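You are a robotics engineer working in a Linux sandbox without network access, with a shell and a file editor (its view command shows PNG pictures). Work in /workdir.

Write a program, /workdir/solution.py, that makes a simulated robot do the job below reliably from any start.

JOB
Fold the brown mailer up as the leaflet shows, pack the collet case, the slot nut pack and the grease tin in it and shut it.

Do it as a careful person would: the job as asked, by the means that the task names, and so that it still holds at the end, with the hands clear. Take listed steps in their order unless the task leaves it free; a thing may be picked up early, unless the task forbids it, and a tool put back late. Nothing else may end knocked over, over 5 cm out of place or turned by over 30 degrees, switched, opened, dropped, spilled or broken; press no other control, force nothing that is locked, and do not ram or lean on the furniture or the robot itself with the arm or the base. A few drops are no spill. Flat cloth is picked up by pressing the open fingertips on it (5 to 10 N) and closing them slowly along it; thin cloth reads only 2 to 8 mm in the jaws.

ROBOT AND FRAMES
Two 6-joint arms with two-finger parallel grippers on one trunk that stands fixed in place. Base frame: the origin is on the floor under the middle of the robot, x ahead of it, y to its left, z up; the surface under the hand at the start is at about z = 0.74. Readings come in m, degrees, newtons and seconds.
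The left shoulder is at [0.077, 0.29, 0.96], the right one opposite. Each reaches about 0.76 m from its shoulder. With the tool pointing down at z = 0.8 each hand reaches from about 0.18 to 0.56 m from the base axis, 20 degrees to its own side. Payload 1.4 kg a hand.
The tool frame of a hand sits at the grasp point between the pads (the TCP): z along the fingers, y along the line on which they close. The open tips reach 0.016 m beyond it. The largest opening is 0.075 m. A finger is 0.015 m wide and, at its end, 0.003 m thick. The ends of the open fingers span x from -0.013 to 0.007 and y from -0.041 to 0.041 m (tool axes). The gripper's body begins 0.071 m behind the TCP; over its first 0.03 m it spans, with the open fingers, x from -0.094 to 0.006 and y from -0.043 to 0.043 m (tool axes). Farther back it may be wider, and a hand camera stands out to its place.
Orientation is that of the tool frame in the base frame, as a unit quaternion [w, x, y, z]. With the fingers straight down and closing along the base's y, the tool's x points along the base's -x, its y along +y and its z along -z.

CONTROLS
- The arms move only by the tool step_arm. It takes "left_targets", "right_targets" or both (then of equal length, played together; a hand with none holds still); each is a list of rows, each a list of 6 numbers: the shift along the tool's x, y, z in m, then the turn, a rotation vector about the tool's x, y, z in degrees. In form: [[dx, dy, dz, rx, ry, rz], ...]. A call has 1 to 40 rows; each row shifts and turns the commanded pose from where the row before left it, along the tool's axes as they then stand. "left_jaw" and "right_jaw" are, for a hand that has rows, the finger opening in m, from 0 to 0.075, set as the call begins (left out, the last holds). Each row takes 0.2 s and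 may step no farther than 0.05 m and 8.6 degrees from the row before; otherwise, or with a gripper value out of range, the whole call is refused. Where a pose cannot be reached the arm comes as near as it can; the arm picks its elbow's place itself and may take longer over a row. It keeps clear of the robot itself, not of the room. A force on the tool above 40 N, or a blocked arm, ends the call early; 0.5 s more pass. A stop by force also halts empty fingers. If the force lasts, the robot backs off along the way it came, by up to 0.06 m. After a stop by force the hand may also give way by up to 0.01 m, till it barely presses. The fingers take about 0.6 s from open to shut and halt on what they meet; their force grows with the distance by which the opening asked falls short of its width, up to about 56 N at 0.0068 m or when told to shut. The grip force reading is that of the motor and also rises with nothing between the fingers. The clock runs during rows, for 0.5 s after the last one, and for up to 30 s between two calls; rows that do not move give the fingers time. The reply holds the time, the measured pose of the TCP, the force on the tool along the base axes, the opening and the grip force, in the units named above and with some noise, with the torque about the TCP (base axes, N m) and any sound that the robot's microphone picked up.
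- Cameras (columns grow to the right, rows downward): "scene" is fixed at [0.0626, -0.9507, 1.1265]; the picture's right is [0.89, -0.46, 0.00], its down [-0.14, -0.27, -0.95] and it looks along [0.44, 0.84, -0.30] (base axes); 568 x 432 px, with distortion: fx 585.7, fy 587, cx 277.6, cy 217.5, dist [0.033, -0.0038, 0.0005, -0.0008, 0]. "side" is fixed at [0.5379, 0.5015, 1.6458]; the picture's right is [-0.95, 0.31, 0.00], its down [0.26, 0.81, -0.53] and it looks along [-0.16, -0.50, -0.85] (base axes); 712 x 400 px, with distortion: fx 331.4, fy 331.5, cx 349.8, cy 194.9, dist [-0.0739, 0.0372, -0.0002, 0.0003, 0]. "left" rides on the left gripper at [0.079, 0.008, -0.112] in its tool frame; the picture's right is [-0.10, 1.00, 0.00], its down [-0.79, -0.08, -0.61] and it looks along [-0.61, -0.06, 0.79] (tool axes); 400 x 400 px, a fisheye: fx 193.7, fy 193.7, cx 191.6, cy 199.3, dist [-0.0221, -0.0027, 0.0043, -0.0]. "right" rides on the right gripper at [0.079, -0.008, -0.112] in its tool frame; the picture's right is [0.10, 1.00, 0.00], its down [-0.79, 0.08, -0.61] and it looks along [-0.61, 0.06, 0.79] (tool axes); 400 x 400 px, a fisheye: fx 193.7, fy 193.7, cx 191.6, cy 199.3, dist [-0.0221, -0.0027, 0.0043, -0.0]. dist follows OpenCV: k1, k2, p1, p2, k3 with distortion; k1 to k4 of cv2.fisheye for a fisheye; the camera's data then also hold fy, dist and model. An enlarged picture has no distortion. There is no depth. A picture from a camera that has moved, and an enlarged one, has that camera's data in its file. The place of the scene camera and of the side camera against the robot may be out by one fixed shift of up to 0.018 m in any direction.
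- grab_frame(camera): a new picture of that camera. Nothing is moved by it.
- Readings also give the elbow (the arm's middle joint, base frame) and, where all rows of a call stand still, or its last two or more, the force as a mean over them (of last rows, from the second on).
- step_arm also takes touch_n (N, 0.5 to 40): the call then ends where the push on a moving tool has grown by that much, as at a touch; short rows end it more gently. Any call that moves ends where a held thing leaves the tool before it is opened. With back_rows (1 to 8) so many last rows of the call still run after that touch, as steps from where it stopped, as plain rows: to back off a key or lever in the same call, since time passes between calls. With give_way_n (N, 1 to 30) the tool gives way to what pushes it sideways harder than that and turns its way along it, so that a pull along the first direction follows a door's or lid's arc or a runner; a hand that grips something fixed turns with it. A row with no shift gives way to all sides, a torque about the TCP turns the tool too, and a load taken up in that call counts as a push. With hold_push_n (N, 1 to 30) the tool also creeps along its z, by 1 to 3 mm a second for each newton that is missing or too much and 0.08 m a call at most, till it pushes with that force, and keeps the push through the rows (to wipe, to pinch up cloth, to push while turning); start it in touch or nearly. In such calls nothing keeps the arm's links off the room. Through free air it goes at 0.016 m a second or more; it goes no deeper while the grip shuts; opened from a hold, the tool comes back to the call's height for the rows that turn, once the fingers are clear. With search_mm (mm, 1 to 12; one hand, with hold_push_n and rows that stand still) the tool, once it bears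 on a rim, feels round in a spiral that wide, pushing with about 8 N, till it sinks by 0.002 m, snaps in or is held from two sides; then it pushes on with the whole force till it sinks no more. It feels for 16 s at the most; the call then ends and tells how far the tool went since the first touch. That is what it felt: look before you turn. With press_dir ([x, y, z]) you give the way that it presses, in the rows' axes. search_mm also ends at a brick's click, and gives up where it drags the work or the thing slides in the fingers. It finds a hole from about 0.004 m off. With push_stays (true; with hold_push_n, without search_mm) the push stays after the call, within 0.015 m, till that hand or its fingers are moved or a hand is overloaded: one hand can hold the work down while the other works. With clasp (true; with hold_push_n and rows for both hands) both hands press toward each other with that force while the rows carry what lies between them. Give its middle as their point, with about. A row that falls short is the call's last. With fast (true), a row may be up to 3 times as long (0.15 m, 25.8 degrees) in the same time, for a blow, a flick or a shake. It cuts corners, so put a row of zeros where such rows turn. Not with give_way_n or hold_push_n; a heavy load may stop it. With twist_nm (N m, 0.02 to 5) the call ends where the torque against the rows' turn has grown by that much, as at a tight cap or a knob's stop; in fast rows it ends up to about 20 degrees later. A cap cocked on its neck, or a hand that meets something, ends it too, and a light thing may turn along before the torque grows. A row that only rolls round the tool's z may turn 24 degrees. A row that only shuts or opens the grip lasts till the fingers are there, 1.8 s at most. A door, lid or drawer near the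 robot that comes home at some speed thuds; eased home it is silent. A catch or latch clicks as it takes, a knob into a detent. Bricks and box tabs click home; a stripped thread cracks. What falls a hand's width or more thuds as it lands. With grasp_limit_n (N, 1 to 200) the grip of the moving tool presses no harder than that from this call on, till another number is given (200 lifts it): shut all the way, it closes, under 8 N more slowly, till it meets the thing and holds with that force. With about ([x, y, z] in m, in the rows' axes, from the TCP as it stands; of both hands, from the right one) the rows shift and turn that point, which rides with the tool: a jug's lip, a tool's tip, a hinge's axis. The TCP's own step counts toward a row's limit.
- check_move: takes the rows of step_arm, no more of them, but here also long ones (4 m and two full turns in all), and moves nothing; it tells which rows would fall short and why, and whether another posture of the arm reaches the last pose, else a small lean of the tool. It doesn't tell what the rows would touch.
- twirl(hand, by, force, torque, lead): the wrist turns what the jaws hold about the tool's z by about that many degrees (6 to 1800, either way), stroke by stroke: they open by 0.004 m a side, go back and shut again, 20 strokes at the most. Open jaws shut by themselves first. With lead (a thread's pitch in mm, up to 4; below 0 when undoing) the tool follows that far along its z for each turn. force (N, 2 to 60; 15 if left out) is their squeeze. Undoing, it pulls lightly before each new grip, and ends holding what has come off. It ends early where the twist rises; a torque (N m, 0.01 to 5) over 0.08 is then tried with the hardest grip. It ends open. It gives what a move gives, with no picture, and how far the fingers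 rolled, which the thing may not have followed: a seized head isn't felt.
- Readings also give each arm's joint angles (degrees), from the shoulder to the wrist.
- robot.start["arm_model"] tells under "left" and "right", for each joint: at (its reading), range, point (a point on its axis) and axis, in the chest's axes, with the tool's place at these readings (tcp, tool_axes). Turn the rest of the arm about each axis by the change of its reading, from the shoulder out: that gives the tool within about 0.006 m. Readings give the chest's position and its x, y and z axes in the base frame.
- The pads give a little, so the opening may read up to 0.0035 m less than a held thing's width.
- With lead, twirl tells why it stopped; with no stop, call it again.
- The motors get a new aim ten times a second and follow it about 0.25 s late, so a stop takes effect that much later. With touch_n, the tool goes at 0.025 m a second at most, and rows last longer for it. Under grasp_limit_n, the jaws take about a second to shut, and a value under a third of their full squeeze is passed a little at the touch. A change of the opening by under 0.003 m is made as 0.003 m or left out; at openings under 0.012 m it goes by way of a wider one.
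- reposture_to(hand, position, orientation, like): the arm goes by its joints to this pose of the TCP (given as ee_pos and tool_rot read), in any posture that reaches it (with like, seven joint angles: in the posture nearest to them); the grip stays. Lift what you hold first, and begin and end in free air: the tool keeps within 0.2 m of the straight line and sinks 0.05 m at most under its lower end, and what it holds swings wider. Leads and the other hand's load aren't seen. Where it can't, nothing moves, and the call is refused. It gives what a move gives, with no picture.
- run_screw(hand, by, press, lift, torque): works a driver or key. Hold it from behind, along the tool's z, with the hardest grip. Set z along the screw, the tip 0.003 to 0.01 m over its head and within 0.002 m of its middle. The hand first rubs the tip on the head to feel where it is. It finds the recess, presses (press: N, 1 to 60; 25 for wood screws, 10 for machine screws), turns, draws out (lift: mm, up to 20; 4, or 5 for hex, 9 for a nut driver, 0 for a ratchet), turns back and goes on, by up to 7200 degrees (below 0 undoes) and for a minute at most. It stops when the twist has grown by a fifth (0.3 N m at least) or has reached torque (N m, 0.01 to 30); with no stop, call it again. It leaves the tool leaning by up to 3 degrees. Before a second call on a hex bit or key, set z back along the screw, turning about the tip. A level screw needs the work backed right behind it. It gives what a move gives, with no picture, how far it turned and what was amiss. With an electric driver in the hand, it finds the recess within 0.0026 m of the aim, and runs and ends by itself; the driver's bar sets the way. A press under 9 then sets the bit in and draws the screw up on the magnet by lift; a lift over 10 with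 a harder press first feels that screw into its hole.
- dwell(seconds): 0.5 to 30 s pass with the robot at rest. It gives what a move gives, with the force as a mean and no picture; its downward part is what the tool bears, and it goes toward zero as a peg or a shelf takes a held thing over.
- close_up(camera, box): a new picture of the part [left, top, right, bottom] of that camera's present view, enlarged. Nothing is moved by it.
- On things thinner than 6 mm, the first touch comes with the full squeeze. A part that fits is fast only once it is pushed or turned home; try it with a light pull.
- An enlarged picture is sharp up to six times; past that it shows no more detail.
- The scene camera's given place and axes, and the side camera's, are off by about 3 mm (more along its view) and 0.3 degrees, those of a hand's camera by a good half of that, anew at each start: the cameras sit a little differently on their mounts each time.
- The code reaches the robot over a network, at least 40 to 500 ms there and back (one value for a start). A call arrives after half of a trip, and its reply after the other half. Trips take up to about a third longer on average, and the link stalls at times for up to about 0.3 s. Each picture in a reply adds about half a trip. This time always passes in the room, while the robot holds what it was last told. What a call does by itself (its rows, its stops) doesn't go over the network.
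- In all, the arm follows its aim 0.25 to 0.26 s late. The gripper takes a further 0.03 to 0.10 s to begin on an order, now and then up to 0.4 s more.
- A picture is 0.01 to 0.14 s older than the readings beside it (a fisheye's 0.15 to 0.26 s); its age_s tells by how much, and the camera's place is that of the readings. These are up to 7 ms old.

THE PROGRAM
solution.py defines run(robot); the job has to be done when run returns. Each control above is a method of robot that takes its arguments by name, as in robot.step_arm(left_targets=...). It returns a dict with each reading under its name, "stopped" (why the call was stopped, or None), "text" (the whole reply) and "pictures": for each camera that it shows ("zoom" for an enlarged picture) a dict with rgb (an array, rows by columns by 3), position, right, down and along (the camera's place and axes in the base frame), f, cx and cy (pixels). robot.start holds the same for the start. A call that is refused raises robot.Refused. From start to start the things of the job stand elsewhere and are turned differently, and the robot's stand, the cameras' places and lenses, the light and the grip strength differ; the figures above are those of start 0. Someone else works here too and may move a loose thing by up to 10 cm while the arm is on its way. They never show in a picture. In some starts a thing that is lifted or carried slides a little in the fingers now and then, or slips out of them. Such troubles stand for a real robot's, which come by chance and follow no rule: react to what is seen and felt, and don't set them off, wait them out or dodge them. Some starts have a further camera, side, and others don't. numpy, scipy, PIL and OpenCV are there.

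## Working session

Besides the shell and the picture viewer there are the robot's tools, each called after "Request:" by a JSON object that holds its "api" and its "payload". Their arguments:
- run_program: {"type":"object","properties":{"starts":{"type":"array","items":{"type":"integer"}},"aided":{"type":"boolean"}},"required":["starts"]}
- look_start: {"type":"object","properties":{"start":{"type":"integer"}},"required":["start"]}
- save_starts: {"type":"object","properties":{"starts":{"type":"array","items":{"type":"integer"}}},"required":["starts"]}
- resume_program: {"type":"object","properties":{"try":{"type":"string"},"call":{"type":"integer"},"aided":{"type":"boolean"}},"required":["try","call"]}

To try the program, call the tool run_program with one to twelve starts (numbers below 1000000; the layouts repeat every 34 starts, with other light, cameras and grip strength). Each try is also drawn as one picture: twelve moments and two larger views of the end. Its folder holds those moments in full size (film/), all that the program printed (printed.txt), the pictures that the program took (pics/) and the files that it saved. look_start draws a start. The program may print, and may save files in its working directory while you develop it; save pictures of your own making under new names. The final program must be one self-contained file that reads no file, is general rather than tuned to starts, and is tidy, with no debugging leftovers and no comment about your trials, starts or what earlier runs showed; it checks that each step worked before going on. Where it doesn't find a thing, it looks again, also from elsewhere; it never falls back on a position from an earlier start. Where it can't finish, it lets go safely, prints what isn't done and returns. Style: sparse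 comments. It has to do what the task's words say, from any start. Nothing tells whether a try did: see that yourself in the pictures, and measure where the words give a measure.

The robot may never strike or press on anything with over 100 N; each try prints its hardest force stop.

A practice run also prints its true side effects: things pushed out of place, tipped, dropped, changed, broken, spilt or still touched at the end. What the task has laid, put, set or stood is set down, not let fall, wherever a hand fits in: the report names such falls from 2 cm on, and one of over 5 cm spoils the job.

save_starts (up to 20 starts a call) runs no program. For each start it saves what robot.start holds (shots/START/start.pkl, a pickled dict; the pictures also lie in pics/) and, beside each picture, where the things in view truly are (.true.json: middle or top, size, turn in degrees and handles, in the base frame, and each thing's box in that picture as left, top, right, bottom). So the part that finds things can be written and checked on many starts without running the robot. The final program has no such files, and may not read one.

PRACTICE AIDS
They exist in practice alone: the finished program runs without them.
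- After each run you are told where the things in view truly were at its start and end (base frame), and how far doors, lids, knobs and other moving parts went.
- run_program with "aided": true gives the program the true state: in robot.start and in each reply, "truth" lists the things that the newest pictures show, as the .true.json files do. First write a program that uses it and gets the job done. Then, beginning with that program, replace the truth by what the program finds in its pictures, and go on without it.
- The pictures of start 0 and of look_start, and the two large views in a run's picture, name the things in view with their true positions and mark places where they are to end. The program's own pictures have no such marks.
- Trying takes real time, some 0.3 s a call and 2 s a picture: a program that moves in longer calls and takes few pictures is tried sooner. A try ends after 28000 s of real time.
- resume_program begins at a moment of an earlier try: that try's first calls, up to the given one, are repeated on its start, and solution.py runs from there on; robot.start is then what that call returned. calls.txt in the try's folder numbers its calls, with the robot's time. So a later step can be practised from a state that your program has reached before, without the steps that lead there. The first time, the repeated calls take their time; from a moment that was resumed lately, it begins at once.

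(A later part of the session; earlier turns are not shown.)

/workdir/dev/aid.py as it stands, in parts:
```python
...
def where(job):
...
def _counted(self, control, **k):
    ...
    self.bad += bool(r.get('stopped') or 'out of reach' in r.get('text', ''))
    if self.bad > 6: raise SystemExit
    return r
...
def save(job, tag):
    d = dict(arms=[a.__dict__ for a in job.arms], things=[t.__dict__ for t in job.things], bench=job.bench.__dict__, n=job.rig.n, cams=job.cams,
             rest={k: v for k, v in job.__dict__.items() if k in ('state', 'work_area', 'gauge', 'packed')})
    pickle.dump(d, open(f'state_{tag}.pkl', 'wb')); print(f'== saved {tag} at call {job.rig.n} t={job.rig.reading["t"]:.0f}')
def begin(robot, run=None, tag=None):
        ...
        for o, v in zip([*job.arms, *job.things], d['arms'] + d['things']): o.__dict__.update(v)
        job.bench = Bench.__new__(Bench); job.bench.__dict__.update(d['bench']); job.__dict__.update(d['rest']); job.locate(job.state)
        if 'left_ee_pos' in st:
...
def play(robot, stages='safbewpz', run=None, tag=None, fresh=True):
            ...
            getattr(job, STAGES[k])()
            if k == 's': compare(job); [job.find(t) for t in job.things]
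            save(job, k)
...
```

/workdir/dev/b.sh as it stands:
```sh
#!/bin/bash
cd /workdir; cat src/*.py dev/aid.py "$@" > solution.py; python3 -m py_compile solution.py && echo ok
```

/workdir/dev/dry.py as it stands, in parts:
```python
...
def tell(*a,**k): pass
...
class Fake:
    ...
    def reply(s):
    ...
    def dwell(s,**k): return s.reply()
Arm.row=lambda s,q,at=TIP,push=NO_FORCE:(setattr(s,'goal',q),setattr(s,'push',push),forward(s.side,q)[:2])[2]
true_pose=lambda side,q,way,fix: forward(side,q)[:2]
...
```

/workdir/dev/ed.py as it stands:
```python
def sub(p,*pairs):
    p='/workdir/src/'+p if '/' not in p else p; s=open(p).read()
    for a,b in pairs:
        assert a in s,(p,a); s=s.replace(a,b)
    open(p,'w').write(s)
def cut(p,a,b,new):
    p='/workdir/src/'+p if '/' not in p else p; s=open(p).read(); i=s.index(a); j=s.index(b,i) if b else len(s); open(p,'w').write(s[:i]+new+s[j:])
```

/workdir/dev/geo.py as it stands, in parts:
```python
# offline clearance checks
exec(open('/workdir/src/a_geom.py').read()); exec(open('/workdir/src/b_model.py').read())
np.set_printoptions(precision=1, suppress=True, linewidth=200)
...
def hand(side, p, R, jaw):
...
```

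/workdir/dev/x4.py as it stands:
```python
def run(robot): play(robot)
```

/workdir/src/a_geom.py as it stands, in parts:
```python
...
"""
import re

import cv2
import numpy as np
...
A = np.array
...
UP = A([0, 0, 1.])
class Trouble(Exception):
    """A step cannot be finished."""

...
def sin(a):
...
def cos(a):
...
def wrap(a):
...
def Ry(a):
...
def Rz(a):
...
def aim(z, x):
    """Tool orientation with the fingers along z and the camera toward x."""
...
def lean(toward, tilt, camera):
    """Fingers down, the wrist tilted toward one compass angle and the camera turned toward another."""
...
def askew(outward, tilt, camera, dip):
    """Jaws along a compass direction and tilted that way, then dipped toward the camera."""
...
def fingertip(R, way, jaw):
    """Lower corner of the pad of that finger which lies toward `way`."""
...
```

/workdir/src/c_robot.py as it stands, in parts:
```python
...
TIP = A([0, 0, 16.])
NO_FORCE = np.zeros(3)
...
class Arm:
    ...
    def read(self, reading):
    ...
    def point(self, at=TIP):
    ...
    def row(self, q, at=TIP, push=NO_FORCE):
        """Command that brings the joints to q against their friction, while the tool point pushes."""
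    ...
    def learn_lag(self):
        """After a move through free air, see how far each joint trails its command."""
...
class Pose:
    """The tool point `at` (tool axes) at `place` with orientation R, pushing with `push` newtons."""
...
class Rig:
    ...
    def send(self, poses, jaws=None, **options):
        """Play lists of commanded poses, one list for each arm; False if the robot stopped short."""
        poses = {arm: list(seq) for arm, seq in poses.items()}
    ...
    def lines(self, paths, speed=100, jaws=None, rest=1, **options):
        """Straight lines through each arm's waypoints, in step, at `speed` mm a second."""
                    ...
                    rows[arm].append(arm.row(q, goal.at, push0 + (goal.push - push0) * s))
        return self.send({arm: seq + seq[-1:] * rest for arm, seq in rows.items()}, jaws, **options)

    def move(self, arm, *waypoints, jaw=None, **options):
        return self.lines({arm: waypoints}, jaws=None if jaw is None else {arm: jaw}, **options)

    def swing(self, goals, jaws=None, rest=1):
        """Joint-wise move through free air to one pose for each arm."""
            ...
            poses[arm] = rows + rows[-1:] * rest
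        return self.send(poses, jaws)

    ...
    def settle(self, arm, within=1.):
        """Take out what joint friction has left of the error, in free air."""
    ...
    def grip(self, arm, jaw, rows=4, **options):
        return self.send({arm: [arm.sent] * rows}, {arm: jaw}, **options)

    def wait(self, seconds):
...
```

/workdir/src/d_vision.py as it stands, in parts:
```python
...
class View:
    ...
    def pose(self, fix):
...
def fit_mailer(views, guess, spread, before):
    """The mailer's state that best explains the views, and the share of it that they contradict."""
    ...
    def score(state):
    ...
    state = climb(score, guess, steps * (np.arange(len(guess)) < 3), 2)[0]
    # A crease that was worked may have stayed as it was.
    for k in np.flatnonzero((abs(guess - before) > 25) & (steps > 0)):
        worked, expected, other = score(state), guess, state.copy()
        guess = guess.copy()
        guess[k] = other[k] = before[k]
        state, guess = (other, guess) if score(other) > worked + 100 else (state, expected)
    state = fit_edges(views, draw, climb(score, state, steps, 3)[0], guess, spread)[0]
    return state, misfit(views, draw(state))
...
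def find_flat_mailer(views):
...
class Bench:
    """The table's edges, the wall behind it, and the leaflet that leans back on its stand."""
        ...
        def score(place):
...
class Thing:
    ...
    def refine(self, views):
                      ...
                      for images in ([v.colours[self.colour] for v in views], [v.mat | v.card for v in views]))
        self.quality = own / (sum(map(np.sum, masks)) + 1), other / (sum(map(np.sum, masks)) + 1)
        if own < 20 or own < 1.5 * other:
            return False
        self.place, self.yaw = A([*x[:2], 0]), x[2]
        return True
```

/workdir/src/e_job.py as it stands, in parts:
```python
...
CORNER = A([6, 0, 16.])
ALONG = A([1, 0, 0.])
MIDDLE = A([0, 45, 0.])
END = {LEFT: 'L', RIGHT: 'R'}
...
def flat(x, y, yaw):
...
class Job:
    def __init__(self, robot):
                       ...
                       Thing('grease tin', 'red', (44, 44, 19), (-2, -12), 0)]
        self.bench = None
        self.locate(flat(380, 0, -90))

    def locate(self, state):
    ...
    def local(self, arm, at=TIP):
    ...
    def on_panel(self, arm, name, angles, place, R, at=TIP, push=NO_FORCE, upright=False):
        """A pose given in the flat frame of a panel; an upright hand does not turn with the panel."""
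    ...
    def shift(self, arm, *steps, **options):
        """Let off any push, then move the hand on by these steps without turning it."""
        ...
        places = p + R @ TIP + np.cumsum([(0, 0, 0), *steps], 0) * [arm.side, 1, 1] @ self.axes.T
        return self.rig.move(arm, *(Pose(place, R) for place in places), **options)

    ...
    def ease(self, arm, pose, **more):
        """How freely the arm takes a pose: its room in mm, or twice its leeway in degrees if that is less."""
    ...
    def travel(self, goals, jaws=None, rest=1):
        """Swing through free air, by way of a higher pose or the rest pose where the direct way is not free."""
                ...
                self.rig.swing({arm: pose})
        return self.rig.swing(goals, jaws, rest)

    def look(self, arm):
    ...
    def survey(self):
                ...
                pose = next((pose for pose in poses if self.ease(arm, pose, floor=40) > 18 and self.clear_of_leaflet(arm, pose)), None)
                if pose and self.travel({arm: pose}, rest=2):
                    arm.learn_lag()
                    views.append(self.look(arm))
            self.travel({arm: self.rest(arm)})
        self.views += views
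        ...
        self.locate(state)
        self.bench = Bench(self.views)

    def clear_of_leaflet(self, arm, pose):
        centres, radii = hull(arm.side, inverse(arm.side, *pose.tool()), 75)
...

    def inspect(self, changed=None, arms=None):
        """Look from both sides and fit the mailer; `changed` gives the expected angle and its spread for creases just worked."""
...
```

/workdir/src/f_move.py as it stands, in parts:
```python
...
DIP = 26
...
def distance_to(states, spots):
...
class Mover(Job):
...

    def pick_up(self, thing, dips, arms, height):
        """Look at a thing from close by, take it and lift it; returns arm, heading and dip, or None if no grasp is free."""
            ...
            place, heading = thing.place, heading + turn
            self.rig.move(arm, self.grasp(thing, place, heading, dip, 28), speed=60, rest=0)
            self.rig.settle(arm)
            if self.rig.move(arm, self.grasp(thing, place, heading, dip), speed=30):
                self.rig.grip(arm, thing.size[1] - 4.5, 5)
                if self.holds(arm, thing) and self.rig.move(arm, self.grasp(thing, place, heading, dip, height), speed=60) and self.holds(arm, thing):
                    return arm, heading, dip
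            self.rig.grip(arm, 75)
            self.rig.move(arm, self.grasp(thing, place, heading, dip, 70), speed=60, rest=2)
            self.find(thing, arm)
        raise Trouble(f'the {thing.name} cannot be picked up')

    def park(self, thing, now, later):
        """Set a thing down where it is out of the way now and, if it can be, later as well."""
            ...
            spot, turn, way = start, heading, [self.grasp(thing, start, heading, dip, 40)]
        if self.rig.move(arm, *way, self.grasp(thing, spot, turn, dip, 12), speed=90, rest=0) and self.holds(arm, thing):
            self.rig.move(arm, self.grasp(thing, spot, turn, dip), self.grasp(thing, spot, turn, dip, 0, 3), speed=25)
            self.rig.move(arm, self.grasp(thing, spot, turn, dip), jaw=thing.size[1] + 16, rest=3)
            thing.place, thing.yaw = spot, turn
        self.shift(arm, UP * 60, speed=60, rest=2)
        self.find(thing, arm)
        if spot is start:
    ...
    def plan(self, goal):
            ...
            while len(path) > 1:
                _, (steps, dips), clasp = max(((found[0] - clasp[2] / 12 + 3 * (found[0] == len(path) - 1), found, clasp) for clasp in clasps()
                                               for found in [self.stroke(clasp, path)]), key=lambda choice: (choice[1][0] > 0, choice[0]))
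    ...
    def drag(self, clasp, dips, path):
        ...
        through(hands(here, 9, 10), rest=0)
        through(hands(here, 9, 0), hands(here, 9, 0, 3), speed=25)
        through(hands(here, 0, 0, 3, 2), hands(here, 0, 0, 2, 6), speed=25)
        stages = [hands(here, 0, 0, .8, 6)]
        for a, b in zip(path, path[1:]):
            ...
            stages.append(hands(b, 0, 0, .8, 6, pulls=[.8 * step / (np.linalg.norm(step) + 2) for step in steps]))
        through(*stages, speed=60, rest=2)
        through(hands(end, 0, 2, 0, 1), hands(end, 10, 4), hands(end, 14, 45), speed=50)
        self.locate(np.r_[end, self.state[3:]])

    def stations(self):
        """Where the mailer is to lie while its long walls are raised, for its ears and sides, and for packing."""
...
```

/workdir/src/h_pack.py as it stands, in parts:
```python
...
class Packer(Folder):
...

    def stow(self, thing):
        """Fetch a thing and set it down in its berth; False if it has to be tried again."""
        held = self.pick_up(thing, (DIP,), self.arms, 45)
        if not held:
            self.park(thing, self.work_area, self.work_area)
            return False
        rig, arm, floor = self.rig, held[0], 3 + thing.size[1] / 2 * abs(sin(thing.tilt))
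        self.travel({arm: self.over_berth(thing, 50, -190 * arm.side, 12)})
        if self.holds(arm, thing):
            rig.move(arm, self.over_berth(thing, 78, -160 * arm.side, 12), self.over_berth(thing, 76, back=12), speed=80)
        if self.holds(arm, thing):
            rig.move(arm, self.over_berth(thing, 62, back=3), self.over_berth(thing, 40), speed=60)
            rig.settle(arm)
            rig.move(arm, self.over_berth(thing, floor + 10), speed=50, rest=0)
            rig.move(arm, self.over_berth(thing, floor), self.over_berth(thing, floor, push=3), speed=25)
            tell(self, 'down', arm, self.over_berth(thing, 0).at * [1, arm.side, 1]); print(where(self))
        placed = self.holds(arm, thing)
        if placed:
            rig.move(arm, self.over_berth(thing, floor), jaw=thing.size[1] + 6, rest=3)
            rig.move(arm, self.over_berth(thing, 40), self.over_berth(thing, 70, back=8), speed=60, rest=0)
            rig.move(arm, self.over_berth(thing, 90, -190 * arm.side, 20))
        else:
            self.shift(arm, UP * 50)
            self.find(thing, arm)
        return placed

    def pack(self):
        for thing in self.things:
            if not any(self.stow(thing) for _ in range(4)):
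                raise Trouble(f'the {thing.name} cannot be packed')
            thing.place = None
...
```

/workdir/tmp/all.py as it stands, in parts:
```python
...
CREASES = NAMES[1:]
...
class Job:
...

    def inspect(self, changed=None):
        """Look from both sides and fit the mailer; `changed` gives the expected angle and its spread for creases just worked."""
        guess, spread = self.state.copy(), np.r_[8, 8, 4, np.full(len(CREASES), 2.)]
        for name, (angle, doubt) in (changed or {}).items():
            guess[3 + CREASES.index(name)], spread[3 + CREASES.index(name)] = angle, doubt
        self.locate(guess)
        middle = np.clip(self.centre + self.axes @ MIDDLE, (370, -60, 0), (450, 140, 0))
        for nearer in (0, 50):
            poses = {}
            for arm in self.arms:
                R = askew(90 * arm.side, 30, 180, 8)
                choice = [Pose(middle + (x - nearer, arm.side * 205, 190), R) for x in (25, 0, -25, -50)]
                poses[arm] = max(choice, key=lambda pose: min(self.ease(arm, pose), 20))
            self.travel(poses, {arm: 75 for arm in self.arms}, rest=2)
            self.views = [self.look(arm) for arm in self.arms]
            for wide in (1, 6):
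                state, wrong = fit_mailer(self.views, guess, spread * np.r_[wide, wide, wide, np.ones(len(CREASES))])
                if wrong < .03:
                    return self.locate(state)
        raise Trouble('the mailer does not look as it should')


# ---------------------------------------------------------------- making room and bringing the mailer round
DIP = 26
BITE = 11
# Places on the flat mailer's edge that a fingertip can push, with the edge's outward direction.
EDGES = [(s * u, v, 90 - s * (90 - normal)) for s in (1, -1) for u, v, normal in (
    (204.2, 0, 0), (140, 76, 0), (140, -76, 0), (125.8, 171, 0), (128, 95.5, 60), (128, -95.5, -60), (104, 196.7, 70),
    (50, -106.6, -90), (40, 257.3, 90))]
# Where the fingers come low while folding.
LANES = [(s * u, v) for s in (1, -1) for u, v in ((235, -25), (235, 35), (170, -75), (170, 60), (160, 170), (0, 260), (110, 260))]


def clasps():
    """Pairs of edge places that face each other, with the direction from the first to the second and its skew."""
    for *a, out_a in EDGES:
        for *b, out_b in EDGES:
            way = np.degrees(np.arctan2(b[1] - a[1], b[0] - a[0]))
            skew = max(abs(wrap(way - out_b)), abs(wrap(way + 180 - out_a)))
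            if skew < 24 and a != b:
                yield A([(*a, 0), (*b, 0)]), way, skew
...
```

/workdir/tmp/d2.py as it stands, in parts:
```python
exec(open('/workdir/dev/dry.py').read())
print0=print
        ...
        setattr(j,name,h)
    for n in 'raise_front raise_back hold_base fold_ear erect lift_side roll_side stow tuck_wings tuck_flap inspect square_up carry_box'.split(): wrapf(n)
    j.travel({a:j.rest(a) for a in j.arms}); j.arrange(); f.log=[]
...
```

```bash
cd /workdir && cp -r src tmp/src_074 && cat > tmp/e1.py <<'E'
exec(open('/workdir/dev/ed.py').read())
sub('a_geom.py',("import re\n","import re\nfrom contextlib import suppress\n"),('"""A step cannot be finished."""','"""A move or a step has gone wrong."""'))
sub('c_robot.py',
('"""Play lists of commanded poses, one list for each arm; False if the robot stopped short."""','"""Play lists of commanded poses, one list for each arm."""'),
("""                return False
        for arm in poses:
            arm.sent = path[arm][-1]
        return True
""","""                raise Trouble(reply['stopped'] or 'a pose is out of reach')
        for arm in poses:
            arm.sent = path[arm][-1]
        for arm in poses:
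            if np.linalg.norm(arm.pose(arm.goal)[0] - arm.pose()[0]) > 25 + 6 * np.linalg.norm(arm.push):
                arm.adrift = True
                raise Trouble(f'the {arm.name} hand is not where it was sent')
"""),
("        return self.send({arm: seq + seq[-1:]","        self.send({arm: seq + seq[-1:]"),
("        return self.lines({arm: waypoints}","        self.lines({arm: waypoints}"),
("        return self.send(poses, jaws)","        self.send(poses, jaws)"),
("        return self.send({arm: [arm.sent] * rows}","        self.send({arm: [arm.sent] * rows}"))
sub('d_vision.py',
("""    # A crease that was worked may have stayed as it was.
    for k in np.flatnonzero((abs(guess - before) > 25) & (steps > 0)):
        worked, expected, other = score(state), guess, state.copy()
        guess = guess.copy()
        guess[k] = other[k] = before[k]
        state, guess = (other, guess) if score(other) > worked + 100 else (state, expected)
""","""    # A crease that was worked may have stayed as it was, or got only part of the way.
    guess = guess.copy()
    for k in np.flatnonzero((abs(guess - before) > 25) & (steps > 0)):
        angles, scores = np.linspace(guess[k], before[k], 5), []
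        for angle in angles:
            guess[k] = state[k] = angle
            scores.append(score(state) - 100 * bool(scores))
        guess[k] = state[k] = angles[np.argmax(scores)]
"""),
("        self.quality = own / (sum(map(np.sum, masks)) + 1), other / (sum(map(np.sum, masks)) + 1)\n",""))
sub('e_job.py',
("        return self.rig.move(arm, *(Pose(place, R)","        self.rig.move(arm, *(Pose(place, R)"),
("        return self.rig.swing(goals, jaws, rest)","        self.rig.swing(goals, jaws, rest)"),
("""                if pose and self.travel({arm: pose}, rest=2):
                    arm.learn_lag()
                    views.append(self.look(arm))
""","""                if pose:
                    with suppress(Trouble):
                        self.travel({arm: pose}, rest=2)
                        arm.learn_lag()
                        views.append(self.look(arm))
"""),
("""        self.bench = Bench(self.views)

    def clear_of""","""        self.bench = Bench(self.views)

    def clear_of"""))
cut('e_job.py','    def inspect(',None,'''    def inspect(self, changed=None):
        """Look from both sides and fit the mailer; `changed` gives the expected angle and its spread for creases just worked."""
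        before, guess, spread = self.state, self.state.copy(), np.r_[8, 8, 4, np.full(len(CREASES), 2.)]
        for name, (angle, doubt) in (changed or {}).items():
            guess[3 + CREASES.index(name)], spread[3 + CREASES.index(name)] = angle, doubt
        self.locate(guess)
        middle = np.clip(self.centre + self.axes @ MIDDLE, (370, -60, 0), (450, 140, 0))
        for nearer in (0, 50):
            poses = {}
            for arm in self.arms:
                R = askew(90 * arm.side, 30, 180, 8)
                choice = [Pose(middle + (x - nearer, arm.side * 205, 190), R) for x in (25, 0, -25, -50)]
                poses[arm] = max(choice, key=lambda pose: min(self.ease(arm, pose), 20))
            self.travel(poses, {arm: 75 for arm in poses}, rest=2)
            self.views = [self.look(arm) for arm in poses]
            for start, doubt in self.hunches(guess, spread):
                state, wrong = fit_mailer(self.views, start, doubt, np.r_[start[:3], before[3:]])
                if wrong < .03:
                    return self.locate(state)
        self.locate(before)
        raise Trouble('the mailer does not look as it should')

    def hunches(self, guess, spread):
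        """Where to start fitting the mailer, and how freely: as expected first, then ever farther afield."""
        yield guess, spread
        if abs(guess[3:]).max() < 30:
            yield np.r_[find_flat_mailer(self.views)[:3], guess[3:]], np.maximum(spread, 4)
        yield guess, np.r_[48, 48, 24, spread[3:]]
        yield guess, np.r_[24, 24, 12, np.where(spread[3:] > 0, np.maximum(2 * spread[3:], 12), 0)]

    def back_off(self):
        """Let go and draw both hands out of the work."""
        for arm in sorted(self.arms, key=lambda arm: np.linalg.norm(arm.push)):
            arm.goal, arm.push = arm.q, NO_FORCE
            if arm.point()[2] < 170 or self.room(arm, arm.q) < 10:
                with suppress(Trouble):
                    self.rig.send({arm: [arm.row(arm.q)] * 4}, {arm: arm.width + 16})
                place, R = arm.point(), arm.pose()[1]
                back, out = -45 * R[:, 2], A([0, 50 * arm.side, 0])
                ways = [[Pose(place + step, R), Pose(place + step + UP * 60, R)] for step in (back, back / 2 + UP * 20, out + UP * 20, out + 30 * ALONG)]
                with suppress(Trouble):
                    self.rig.move(arm, *max(ways, key=lambda way: min(self.ease(arm, way[1]), self.ease(arm, way[0]) + 20, 15)), speed=60)
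            arm.adrift = True

    def attempt(self, what, step, expected, done, tries=3):
        """Do a step and look at the mailer, again if need be, until the step's result shows."""
        for _ in range(tries):
            if done():
                return
            try:
                step()
            except Trouble as trouble:
                print(f'{what}: {trouble}')
                self.back_off()
            self.inspect(expected)
        if not done():
            raise Trouble(f'{what} failed')
''')
sub('f_move.py',
("""            self.rig.move(arm, self.grasp(thing, place, heading, dip, 28), speed=60, rest=0)
            self.rig.settle(arm)
            if self.rig.move(arm, self.grasp(thing, place, heading, dip), speed=30):
                self.rig.grip(arm, thing.size[1] - 4.5, 5)
                if self.holds(arm, thing) and self.rig.move(arm, self.grasp(thing, place, heading, dip, height), speed=60) and self.holds(arm, thing):
                    return arm, heading, dip
            self.rig.grip(arm, 75)
            self.rig.move(arm, self.grasp(thing, place, heading, dip, 70), speed=60, rest=2)
""","""            with suppress(Trouble):
                self.rig.move(arm, self.grasp(thing, place, heading, dip, 28), speed=60, rest=0)
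                self.rig.settle(arm)
                self.rig.move(arm, self.grasp(thing, place, heading, dip), speed=30)
                self.rig.grip(arm, thing.size[1] - 4.5, 5)
                self.carry(arm, thing, self.grasp(thing, place, heading, dip, height), speed=60)
                return arm, heading, dip
            self.rig.grip(arm, 75)
            self.rig.move(arm, self.grasp(thing, place, heading, dip, 70), speed=60, rest=2)
"""),
("""    def pick_up(""","""    def carry(self, arm, thing, *waypoints, **options):
        if self.holds(arm, thing):
            self.rig.move(arm, *waypoints, **options)
        if not self.holds(arm, thing):
            raise Trouble(f'the {thing.name} is not in the hand')

    def pick_up("""),
("""        if self.rig.move(arm, *way, self.grasp(thing, spot, turn, dip, 12), speed=90, rest=0) and self.holds(arm, thing):
            self.rig.move(arm, self.grasp(thing, spot, turn, dip), self.grasp(thing, spot, turn, dip, 0, 3), speed=25)
            self.rig.move(arm, self.grasp(thing, spot, turn, dip), jaw=thing.size[1] + 16, rest=3)
            thing.place, thing.yaw = spot, turn
        self.shift(arm, UP * 60, speed=60, rest=2)
""","""        with suppress(Trouble):
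            self.carry(arm, thing, *way, self.grasp(thing, spot, turn, dip, 12), speed=90, rest=0)
        self.put_down(arm, thing, dip)
"""),
("""    def park(""","""    def put_down(self, arm, thing, dip):
        \"\"\"Lower a thing to the table where it is, if the hand still has it, and lift the hand.\"\"\"
        at, (p, R) = self.grasp(thing, UP, 0, dip).at, arm.pose(arm.goal)
        thing.place, thing.yaw = (p + R @ at) * (1, 1, 0), np.degrees(np.arctan2(R[1, 0], R[0, 0]))
        if self.holds(arm, thing):
            low = Pose(thing.place, R, at)
            with suppress(Trouble):
                self.rig.move(arm, low, Pose(thing.place, R, at, -3 * UP), speed=25)
            self.rig.move(arm, low, jaw=thing.size[1] + 16, rest=3)
        self.rig.move(arm, Pose(thing.place + UP * 60, R, at), speed=60, rest=2)

    def park("""),
("""        through(hands(here, 9, 0), hands(here, 9, 0, 3), speed=25)
""","""        through(hands(here, 9, 0), hands(here, 9, 0, 3), speed=25)
        print('drag touch', [round(arm.point(pose.at)[2], 1) for arm, pose in hands(here).items()])
"""),
("""        through(*stages, speed=60, rest=2)
""","""        through(*stages, speed=60, rest=2)
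        print('drag end', [(arm.point(pose.at) - pose.place).round(1) for arm, pose in hands(end).items()])
"""),
("""                _, (steps, dips), clasp = max(((found[0] - clasp[2] / 12 + 3""","""                _, (steps, dips), clasp = max(((found[0] - clasp[2] / 12 - 5 * self.slips.count(clasp[0].sum(0).tolist()) + 3"""))
cut('f_move.py','    def stations(',None,'''    def station(self, xs, ys, outposts, wish):
        """The place for the mailer nearest to the wish at which spheres round it (u, v, z, radius) clear the room."""
        def merit(place):
            room = (self.bench.room(A(outposts)[:, :3] @ Rz(-90).T + (*place, 0)) - A(outposts)[:, 3]).min()
            return min(room, 22) - np.linalg.norm((A(place) - wish) * (.3, .06))

        xs = np.maximum(np.linspace(*xs, 5), self.bench.near + 85)
        ys = np.minimum(np.linspace(*ys, 12), self.bench.left - 250)
        return A([*max(((x, y) for x in xs for y in ys), key=merit), -90])

    def stations(self):
        """Where the mailer is to lie while its long walls are raised, for its ears and sides, and for packing."""
        first = self.station((376, 388), (20, 75), ((126, 202, 86, 22), (235, 60, 20, 10), (140, 105, 0, 5), (77, 257, 0, 0)), (384, 35))
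        second = self.station((362, 382), (20, 135), ((274, 85, 58, 22), (304, 37, 47, 22), (326, 22, 41, 22)), first[:2])
        return first, second, self.station((390, 394), (20, 70), ((228, 23, 72, 22), (283, 73, 176, 26)), (392, 35))

    def near(self, goal):
        return (abs(wrap(self.state[:3] - goal)) < (7, 15, 3)).all() and abs(self.state[:2] - goal[:2]).max() < 15

    def square_up(self, goal):
        """Slide the mailer, one or both long walls raised, by the ends of its flat sides."""
        def slide():
            self.drag((A([(-204.2, 0, 0), (204.2, 0, 0)]), 0, 0), (3, 3), np.linspace(self.state[:3], goal, 4))

        with suppress(Trouble):
            self.attempt('squaring the mailer up', slide, None, lambda: self.near(goal))

    def arrange(self):
        """Bring the mailer before the robot with its lid away from it, and put the things out of the way."""
        goal, second, _ = self.stations()
        lanes = [(x, y, 0) + Rz(yaw) @ (u, v, 0) for x, y, yaw in (goal, second) for u, v in LANES]
        for _ in range(20):
            for thing in self.things:
                self.find(thing)
            if self.near(goal):
                self.work_area = distance_to([self.state, flat(*second)], lanes)
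                if not self.clear(self.work_area, self.work_area):
                    return
                self.inspect()
                continue
            strokes = self.plan(goal)
            areas = [([flat(*state) for state in path], [self.pad(arm, clasp, state, 0, 8).place for state in path for arm in self.arms])
                     for clasp, _, path in strokes]
            later = distance_to(sum((area[0] for area in areas), [flat(*second)]), sum((area[1] for area in areas), lanes))
            if self.clear(distance_to(*areas[0]), later):
                self.inspect()
                continue
            clasp, dips, path = strokes[0]
            try:
                self.drag(clasp, dips, path)
            except Trouble as trouble:
                print(f'sliding the mailer: {trouble}')
                self.back_off()
            self.inspect()
            if (abs(wrap(self.state[:3] - path[-1])) > (20, 20, 8)).any():
                self.slips.append(clasp[0].sum(0).tolist())
        raise Trouble('the mailer cannot be brought into place')
''')
sub('e_job.py',("        self.bench = None\n","        self.bench, self.slips, self.locked = None, [], []\n"))
E
python3 tmp/e1.py
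```

```text
(no output)
```

```bash
cd /workdir && sed -i 's/clasp\[0\].sum(0).tolist()/clasp[0].tolist()/' src/f_move.py && cat > src/g_fold.py <<'E'


# ---------------------------------------------------------------- folding
# Card springs back, so walls and ears are bent to their stop at 140 degrees and held there for a while.
# Front wall, its ear, skew of the fingers, push, downward push.
FRONT_ROLL = ((0, 35, 6, 0, 0), (40, 34, 22, 0, 0), (70, 26, 42, 0, 0), (100, 6, 56, 0, 0), (120, 0, 58, 0, 0), (143, -3, 58, 0, 2))
# Back wall, lid, its wing, skew of the fingers, push, downward push.
BACK_ROLL = ((0, 0, 33, 20, 0, 0), (25, 3, 25, 5, 2, 0), (60, 4, 15, -15, 2, 0), (84, 4, 5, -23, 1.5, 0), (84, 4, 5, -23, 1, 3.5))
BACK_OVER = ((100, 4, 0, -27, 1, 4), (115, 2, -3, -27, 0, 4), (128, 3, -5, -27, 0, 4), (141, 4, -5, -27, 0, 5))
# Outer wall, wall top, inner wall, tilt and dip of the hand, jaw, push, reach along the inner wall, inward pull.
SIDE_SWEEP = ((8, 0, 0, 54, 9, 0, 0, 33, 0), (25, 5, 5, 54, 12, 0, .5, 33, 0), (45, 10, 6, 48, 22, 0, 1, 33, 0),
              (70, 16, 8, 33, 32, 12, 1, 33, 0), (90, 20, 10, 20, 36, 26, 1.5, 33, 0), (90, 38, 17, 12, 38, 44, 3, 28, 0))
SIDE_ROLL = ((90, 66, 17, 8, 38, 44, 3.5, 26, 1.2), (90, 82, 22, 4, 38, 44, 4, 28, 1.5), (90, 86, 42, 0, 38, 44, 3.5, 34, 1.5),
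             (90, 88, 58, 0, 36, 44, 3, 42, 1))


def partway(stages, angle):
    """The stage at which the first column has this angle, and the stages that follow it."""
    return A([np.interp(angle, A(stages)[:, 0], column) for column in A(stages).T]), [stage for stage in stages if stage[0] > angle + 5]


class Folder(Mover):
    def hold(self, arm, u, v, R, force=14, over=45):
        """Press the card to the table with shut fingertips."""
        def pose(height, push=0):
            return self.at(arm, (u, v, height), R, CORNER, -push * UP)

        self.travel({arm: pose(over)}, {arm: 0})
        self.rig.move(arm, pose(14), rest=0)
        self.rig.move(arm, pose(3), pose(3, 3), pose(3, force), speed=25)
        tell(self, f'hold {u} {v} {force}', arm, CORNER)

    def hold_base(self, arm):
        self.hold(arm, -24, 3, lean(188, 44, 183), 11, 85)

    def leave_base(self, arm):
        self.shift(arm, (0, 0, 40), (-60, 0, 50), (-90, 0, 10), rest=0)

    def prise(self, arm, edge, length, R, angle, moment=110, press=6, jaw=75, give=12):
        """Lift a flat flap by friction, a fingertip pushing on its free edge."""
        edge, at = A([*edge, 0.]), fingertip(R, -ALONG, jaw)
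        crease = edge + ALONG * length

        def lying(gap, height=0, inward=0, down=0):
            return self.at(arm, edge - ALONG * gap + UP * height, R, at, ALONG * inward - UP * down)

        def arc(a, radius=length, press=0., turn=0.):
            out, up = UP * sin(a) - ALONG * cos(a), UP * cos(a) + ALONG * sin(a)
            return self.at(arm, crease + out * radius, R, at, turn * up - press * out)

        self.travel({arm: lying(12, 35)}, {arm: jaw})
        self.rig.move(arm, lying(12, 10), rest=0)
        self.rig.move(arm, lying(12), lying(11, 0, 0, 3.5), speed=25)
        print('prise touch', (self.local(arm, at) - edge).round(1))
        self.rig.move(arm, lying(0, 0, 2, 3.5), lying(0, 0, press + 1, 3), speed=25)
        print('prise edge', (self.local(arm, at) - edge).round(1))
        self.rig.move(arm, *(arc(a, length, press, moment / length * min(1, a / give)) for a in np.arange(8, angle + 1, 8)), speed=40)
        off = self.local(arm, at) - crease
        now, radius = np.degrees(np.arctan2(off[2], -off[0])), np.hypot(off[0], off[2])
        tell(self, f'prised {now:.0f} r{radius:.0f}/{length}', arm, at)
        if now > angle + 20 or radius < length - 14:
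            raise Trouble('the finger slips off the edge')
        self.rig.move(arm, arc(now - 3), arc(now - 10, length + 16), arc(now - 10, length + 36), speed=40)
        tell(self, 'let go')

    def fork(self, panel, angles, spot, skew, push=0, down=0):
        """The left jaws on both faces of a flap, the fingers turned by `skew` in its plane."""
        pose = self.on_panel(self.left, panel, angles, (*spot, 0), aim((cos(skew), sin(skew), 0), A([0, -1, 0])), TIP, UP * push)
        pose.push -= UP * down
        return pose

    def wing_fork(self, back, lid, wing, *how):
        return self.fork('wingL', {'back': back, 'lid': lid, 'wingL': wing}, (-102, 160), *how)

    def ear_fork(self, front, ear, *how):
        return self.fork('front earL', {'front': front, 'front earL': ear}, (-108, -79), *how)

    def pinch(self, fork, wall):
        """Slip one finger under a raised flap and shut the other on it."""
        def pose(out, height):
            return Pose(fork.place + self.axes @ (-out, 0, height), fork.R)

        rig, arm = self.rig, self.left
        self.travel({arm: pose(40, 30)}, {arm: np.interp(wall, (0, 25), (24, 40))})
        rig.move(arm, pose(40, 3.5), speed=40)
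        rig.settle(arm)
        rig.move(arm, pose(0, 3), speed=40)
        rig.grip(arm, 0)
        tell(self, 'shut', arm)
        self.still_pinched(arm)

    def still_pinched(self, arm):
        if not 1 < arm.width < 5:
            raise Trouble('the card is not between the fingers')

    def raise_front(self):
        """Take the front wall by its left ear and roll it up."""
        rig, (L, R), front = self.rig, self.arms, max(self.angles['front'], 0)
        start, stages = partway(FRONT_ROLL, front * (front > 6))
        self.hold(R, -30, 15, lean(185, 38, 185), 16)
        if front + self.angles['front earL'] < 20:
            self.prise(L, (-140, -75), 50, askew(180, 11, -90, 3), 40, 55, 4.5)
        self.pinch(self.ear_fork(*start), front)
        rig.move(L, *(self.ear_fork(*stage) for stage in stages), speed=50)
        tell(self, 'over', L)
        self.still_pinched(L)
        rig.wait(8)
        rig.move(L, self.ear_fork(110, 0, 58), self.ear_fork(86, 0, 58), speed=50)
        rig.grip(L, 30)
        self.shift(L, (-35, 0, 55))
        self.shift(R, UP * 45, rest=0)
        tell(self, 'out')

    def raise_back(self):
        """Take the lid by its left wing and roll it up, and the back wall with it."""
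        rig, (L, R), back = self.rig, self.arms, max(self.angles['back'], 0)
        start, stages = partway(BACK_ROLL, back * (back > 6))
        if back < 10:
            self.hold(R, -45, 162, lean(232, 36, -80), 14)
            if self.angles['wingL'] < 20:
                self.prise(L, (-125.8, 168), 44, askew(180, 13, -90, 22), 40)
            self.pinch(self.wing_fork(*BACK_ROLL[0]), 0)
            self.shift(R, UP * 80, rest=0)
        self.hold(R, -50, 0, lean(188, 45, 195), 14, 70)
        if back >= 10:
            self.pinch(self.wing_fork(back, self.angles['lid'], *start[2:4]), back)
        rig.move(L, *(self.wing_fork(*stage) for stage in stages), speed=50)
        tell(self, 'up', L)
        self.still_pinched(L)
        self.shift(R, (0, 0, 30), (-170, -20, 30), rest=0)
        rig.move(L, *(self.wing_fork(*stage) for stage in BACK_OVER), speed=50)
        tell(self, 'over', L)
        self.still_pinched(L)
        rig.wait(8)
        rig.move(L, self.wing_fork(120, 0, -5, -27, 0, 2), self.wing_fork(100, 0, -3, -27, 0, 1), self.wing_fork(88, -2, 0, -27), speed=50)
        rig.grip(L, 30)
        self.shift(L, (-60, -10, 25))
        tell(self, 'out')

    def fold_ear(self, arm, wall):
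        """Push an ear round to its stop with the fingertips, so that it comes to rest near square."""
        s, name = (1 if wall == 'back' else -1), wall + ' earL'

        def pose(a, push=0., beyond=0, lift=0):
            late = np.clip((a - 30) / 50, 0, 1)
            turn, shift = panel_frames({wall: 82 + 8 * late, name: a})[name]
            if s > 0:
                R, at, radius = lean(230 - 10 * late, 50 + 5 * late, 302 + 8 * late), TIP + (1 - late) * A([7, 0, -16]), 49 - 13 * late
            else:
                R, at, radius = lean(185, 45, 190), TIP, 36
            place = turn @ (-90 - radius - beyond, s * (75 - 6 * late), -2 - 3 * late) + shift + UP * lift
            return self.at(arm, place, R, at, turn @ (.8 * push * (1 - late) * (s > 0), 0, push))

        gap = -3 if s > 0 else -20
        self.travel({arm: pose(gap, 0, 30, 60)}, {arm: 0})
        self.rig.move(arm, pose(gap, 0, 30), pose(gap, 0, 8), speed=60)
        self.rig.move(arm, pose(0, .5), pose(30, 1), *(pose(a, 1.5) for a in (60, 90, 115, 142)), speed=45)
        tell(self, 'ear', arm)
        self.rig.wait(8)
        self.rig.move(arm, pose(130), pose(100), pose(70), pose(60, 0, 40, 20), pose(60, 0, 50, 70), speed=60)
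        tell(self, 'out')

    def hook(self, arm, u, v):
        """A fingertip behind the lid's wing."""
        R = lean(195, 66, 195)
        return self.at(arm, (u, v, 114), R, fingertip(R, A([0, 1, 0]), 75) * [0, 1, 1])

    def erect(self):
        """Folding the ears has leant both walls outward: nudge them upright again."""
        (L, R), poke = self.arms, lean(180, 25, 180)

        def stage(u, v, front, height=40):
            return self.hook(L, u, v), self.at(R, (-55, front, height), poke, fingertip(poke, A([0, -1, 0]), 50) * [0, 1, 1])

        self.travel(dict(zip((L, R), stage(-165, 118, -82, 90))), {L: 75, R: 50})
        for stages in ([(-108, 118, -82), (-108, 50, -55)], [(-108, 75, -70), (-108, 100, -82), (-165, 100, -82, 90)]):
            self.rig.lines(dict(zip((L, R), zip(*(stage(*s) for s in stages)))), speed=60)
            tell(self, 'erect')

    def on_side(self, arm, outer, top, inner, R, jaw, push=0., reach=33, lift=0, finger=ALONG):
        """A fingertip on the outer face of a side's inner wall."""
        return self.on_panel(arm, 'innerL', {'outerL': outer, 'topL': top, 'innerL': inner}, (-153.1 - reach, -3, lift - 3),
                             R, fingertip(R, finger, jaw) * [0, 1, 1], UP * push, True)

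    def lift_side(self, arm):
        """Get one finger under a flat side and crease it up far enough for the shut fingers."""
        def scoop(outer, reach, lift=0, push=0):
            return self.on_side(arm, outer, outer / 10, outer / 10, Rz(24) @ askew(180, 52, -90, 8), 32, push, reach, lift, -ALONG)

        self.prise(arm, (-204.2, 0), 54, Rz(10) @ askew(180, 11, -90, 8), 56, 125, 7, 52, 24)
        self.rig.swing({arm: scoop(0, 72, 35)}, {arm: 32})
        self.rig.move(arm, scoop(0, 68, 14), scoop(0, 64, 5.5), speed=25)
        self.rig.settle(arm)
        self.rig.move(arm, scoop(0, 44, 5.5), scoop(3, 37), speed=30)
        tip = scoop(0, 0).at * [1, arm.side, 1]
        tell(self, 'under', arm, tip)
        if self.local(arm, tip)[0] < -199:
            raise Trouble('the finger does not get under the side')
        self.rig.move(arm, scoop(20, 35, 0, 1), scoop(40, 35, 0, 1), scoop(60, 35, 0, 1), scoop(40, 35), scoop(20, 37), scoop(10, 70), speed=55)
        tell(self, 'scooped')

    def clamp(self, arm, u, z, down=0):
        return self.at(arm, (u, 3, z), askew(180, 0, -90, 38), TIP, -down * UP)

    def hold_wall(self, arm):
        """Grip a finished side wall and bear down on it."""
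        self.travel({arm: self.clamp(arm, -90, 75)}, {arm: 34})
        self.rig.move(arm, self.clamp(arm, -90, 14), speed=60)
        self.rig.move(arm, self.clamp(arm, -90, 14), jaw=3, rest=4)
        self.rig.move(arm, self.clamp(arm, -90, 14, 9), speed=30)
        tell(self, 'wall held', arm)

    def leave_wall(self, arm):
        self.rig.move(arm, self.clamp(arm, *self.local(arm)[::2]), jaw=30, rest=3)
        self.shift(arm, (0, -10, 75))

    def lock_side(self, arm):
        """Squeeze a rolled side together and drag its tabs into the slots, then press them home from above."""
        rig, clicks = self.rig, self.rig.clicks
        rig.move(arm, self.clamp(arm, -80, 18), jaw=34, speed=30, rest=2)
        tell(self, 'near', arm)
        for height in (22, 14, 18):
            rig.move(arm, self.clamp(arm, -89, height), jaw=2, speed=30, rest=4)
            tell(self, 'shut', arm)
            if arm.width < 10.5:
                break
            rig.move(arm, self.clamp(arm, -84, 14), jaw=24, speed=30, rest=2)
        rig.grip(arm, arm.width + .7, 6)
        with suppress(Trouble):
            rig.move(arm, *(self.clamp(arm, -89, height - sink, push) for sink, push in ((0, 5), (3, 9), (7, 11))), speed=15, rest=2)
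        tell(self, f'slid {rig.reading[arm.name + "_gripper_force"]}', arm)
        rig.move(arm, self.clamp(arm, self.local(arm)[0], 14), jaw=17, speed=30, rest=2)
        u = self.local(arm)[0]
        rig.move(arm, self.clamp(arm, u, 72), speed=60)
        if rig.clicks < clicks + 2:
            rig.grip(arm, 0)
            rig.settle(arm)
            for stage in ((60, 0), (58, 5), (58, 12), (57, 20)):
                if rig.clicks < clicks + 2:
                    with suppress(Trouble):
                        rig.move(arm, self.clamp(arm, u + 1.5, *stage), speed=20, rest=2)
                    tell(self, f'press {stage}', arm)
            rig.move(arm, self.clamp(arm, u, 57), self.clamp(arm, u, 75), speed=40)
        if rig.clicks < clicks + 2:
            raise Trouble('the tabs do not go into their slots')
        self.locked.append(arm)

    def roll_side(self, arm):
        """Sweep a side up, roll its inner wall over the ears and press its tabs into the slots."""
        other, first = self.other(arm), not self.locked
        now = A([self.angles[name + END[arm.side]] for name in ('outer', 'top', 'inner')])

        def pose(outer, top, inner, tilt, dip, jaw, push, reach, inward, lift=0):
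            R = Rz(np.interp(outer, (25, 70), (24, 0))) @ Ry(-tilt) @ askew(180, 0, -90, dip)
            pose = self.on_side(arm, outer, *np.maximum((top, inner), now[1:] * (now[0] > 20)), R, jaw, push, reach, lift)
            pose.push += self.axes @ ALONG * arm.side * inward
            return pose

        def through(stages):
            for stage in stages:
                self.rig.move(arm, pose(*stage), jaw=stage[5], speed=50, rest=0)
            tell(self, f'{stage}', arm, pose(*stage).at * [1, arm.side, 1])

        (self.hold_base if first else self.hold_wall)(other)
        if now[0] > 20:
            start, stages = partway(SIDE_SWEEP[:-1], now[0])
            self.travel({arm: pose(*start[:6], 0, 33, 0, -35)}, {arm: start[5]})
            through([start, *stages, SIDE_SWEEP[-1]])
        else:
            self.lift_side(arm)
            through([(8, 0, 0, 54, 9, 0, 0, 70, 0), *SIDE_SWEEP])
        if first:
            self.leave_base(other)
            self.rig.swing({other: self.hook(other, -165, 118)}, {other: 75})
            self.rig.move(other, self.hook(other, -108, 118), self.hook(other, -108, 52), speed=60)
            tell(self, 'hooked', other)
        through(SIDE_ROLL)
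        self.lock_side(arm)
        if first:
            self.rig.move(other, self.hook(other, -108, 80), self.hook(other, -175, 80), speed=60)
        else:
            self.leave_wall(other)
        tell(self, 'out')

    def carry_box(self, goal):
        """Both hands hold the side walls and slide the box."""
        def hands(*places, **options):
            self.rig.lines({arm: [self.clamp(arm, *place) for place in places] for arm in self.arms}, **options)

        self.travel({arm: self.clamp(arm, -90, 75) for arm in self.arms}, {arm: 34 for arm in self.arms})
        hands((-90, 14), speed=60)
        hands((-90, 14), jaws={arm: 4 for arm in self.arms}, rest=4)
        self.locate(np.r_[goal, self.state[3:]])
        hands((-90, 15), speed=30, rest=2)
        hands((-90, 14), jaws={arm: 34 for arm in self.arms}, rest=4)
        hands((-90, 80), speed=60)

    def stand(self, least, *names):
        return all(self.angles[name] > least for name in names)

    def fold_front(self):
        self.attempt('raising the front wall', self.raise_front, {'front': (82, 12), 'front earL': (0, 10)}, lambda: self.stand(70, 'front'), 4)

    def fold_back(self):
        def step():
            self.square_up(self.stations()[0])
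            self.raise_back()

        self.attempt('raising the back wall', step, {'back': (81, 12), 'lid': (0, 6), 'wingL': (0, 10)}, lambda: self.stand(70, 'back'), 4)

    def fold_ears(self):
        def step(arm):
            self.square_up(self.stations()[1])
            self.hold_base(self.other(arm))
            for wall in ('back', 'front'):
                if not self.stand(65, f'{wall} ear{END[arm.side]}'):
                    self.fold_ear(arm, wall)
            self.leave_base(self.other(arm))

        for arm in self.arms:
            ears = 'back ear' + END[arm.side], 'front ear' + END[arm.side]
            self.attempt('folding the ears in', lambda: step(arm), {'back': (74, 6), 'front': (77, 6), ears[0]: (81, 10), ears[1]: (84, 10)},
                         lambda: self.stand(65, *ears))
        with suppress(Trouble):
            self.attempt('setting the walls upright', self.erect, {'back': (81, 6), 'front': (82, 6)}, lambda: self.stand(78, 'back', 'front'), 2)

    def fold_sides(self):
        def step(arm):
            if not self.locked:
                self.square_up(self.stations()[1])
            self.roll_side(arm)

        def expected(arm):
            end = END[arm.side]
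            if arm not in self.locked:
                return {'back': (80, 6), 'front': (82, 6), 'outer' + end: (60, 15), 'top' + end: (55, 15), 'inner' + end: (55, 15)}
            return {'back': (88, 4), 'front': (88, 4), 'front ear' + end: (90, 0), 'back ear' + end: (90, 0),
                    'outer' + end: (90, 2), 'top' + end: (81, 0), 'inner' + end: (99, 0)}

        for arm in (self.right, self.left):
            self.attempt('rolling a side wall in', lambda: step(arm), lambda: expected(arm), lambda: arm in self.locked, 4)
        goal = self.stations()[2]
        with suppress(Trouble):
            self.attempt('squaring the box up', lambda: self.carry_box(goal), None, lambda: self.near(goal), 2)
E
cat > tmp/e2.py <<'E'
exec(open('/workdir/dev/ed.py').read())
sub('e_job.py',("            self.inspect(expected)\n","            self.inspect(expected() if callable(expected) else expected)\n"))
cut('h_pack.py','    def stow(',None,'''    def stow(self, thing):
        """Fetch a thing and set it down in its berth."""
        held = self.pick_up(thing, (DIP,), self.arms, 45)
        if not held:
            return self.park(thing, self.work_area, self.work_area)
        rig, arm, floor = self.rig, held[0], 3 + thing.size[1] / 2 * abs(sin(thing.tilt))
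        try:
            self.travel({arm: self.over_berth(thing, 50, -190 * arm.side, 12)})
            self.carry(arm, thing, self.over_berth(thing, 78, -160 * arm.side, 12), self.over_berth(thing, 76, back=12),
                       self.over_berth(thing, 62, back=3), self.over_berth(thing, 40), speed=70)
        except Trouble as trouble:
            print(f'carrying the {thing.name}: {trouble}')
            self.rig.grip(arm, 75)
            self.shift(arm, UP * 30)
            return self.find(thing, arm)
        with suppress(Trouble):
            rig.settle(arm)
            rig.move(arm, self.over_berth(thing, floor + 10), speed=50, rest=0)
            rig.move(arm, self.over_berth(thing, floor), self.over_berth(thing, floor, push=3), speed=25)
        tell(self, 'down', arm, self.over_berth(thing, 0).at * [1, arm.side, 1]); print(where(self))
        rig.move(arm, self.over_berth(thing, floor), jaw=thing.size[1] + 6, rest=3)
        rig.move(arm, self.over_berth(thing, 40), self.over_berth(thing, 70, back=8), speed=60, rest=0)
        rig.move(arm, self.over_berth(thing, 90, -190 * arm.side, 20))
        thing.place = None

    def pack(self):
        for thing in self.things:
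            self.attempt(f'packing the {thing.name}', lambda: self.stow(thing), None, lambda: thing.place is None, 5)
            print(where(self))
''')
sub('/workdir/dev/aid.py',("if self.bad > 6","if self.bad > 14"),("; [job.find(t) for t in job.things]","; print('stations', *job.stations())"),("'gauge', 'packed')","'gauge', 'slips')"),
("job.__dict__.update(d['rest']); job.locate(job.state)","job.__dict__.update(d['rest']); job.locate(job.state); job.locked = [a for a in job.arms if job.angles['inner' + END[a.side]] > 90]"))
sub('/workdir/dev/dry.py',("Arm.row=lambda","Folder.still_pinched=lambda *a:None\nArm.row=lambda"))
E
python3 tmp/e2.py; sed -i "s/square_up carry_box'/square_up carry_box lock_side'/" tmp/d2.py; time python3 tmp/d2.py 1 8 5 22 25 31 7 4 2>&1 | tail -30
```

```text
1 [392.  34.] 150 [ 374. -330.] tuck_flap:plateL=15 stow:plateR=15 n286 4s
8 [392.  70.] 150 [ 402. -189.] raise_back:leafR=5 n306 5s
5 [392.  34.] 200 [ 456. -147.] tuck_flap:plateL=15 n298 4s
22 [392.  34.] 200 [508. -84.] stow:plateR=8 tuck_flap:plateL=15 n285 3s
25 [392.  34.] 150 [ 404. -267.] stow:plateR=10 tuck_flap:plateL=15 n297 4s
31 [392.  34.] 200 [ 454. -156.] raise_back:leafR=3 tuck_flap:plateL=15 n304 5s
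7 [392.  34.] 150 [ 436. -231.] tuck_flap:plateL=15 n306 3s
4 [392.  34.] 150 [ 405. -279.] stow:plateR=12 tuck_flap:plateL=15 n303 4s
real	0m32.639s
user	0m32.368s
sys	0m0.152s
```

```bash
cd /workdir && python3 tmp/d3.py 8 31 2>&1 | tail; dev/b.sh dev/x4.py
```

```text
8 raise_back:leafR=5 tuck_flap:plateL=15
raise_back R tip [162.  91. 146.] z [-44.  21. -87.] body [231. 157. 216.] {'body': 5}
31 raise_back:leafR=3 tuck_flap:plateL=15
raise_back R tip [101. 122. 103.] z [-39.  30. -87.] body [173. 176. 180.] {'body': 3}
ok
```

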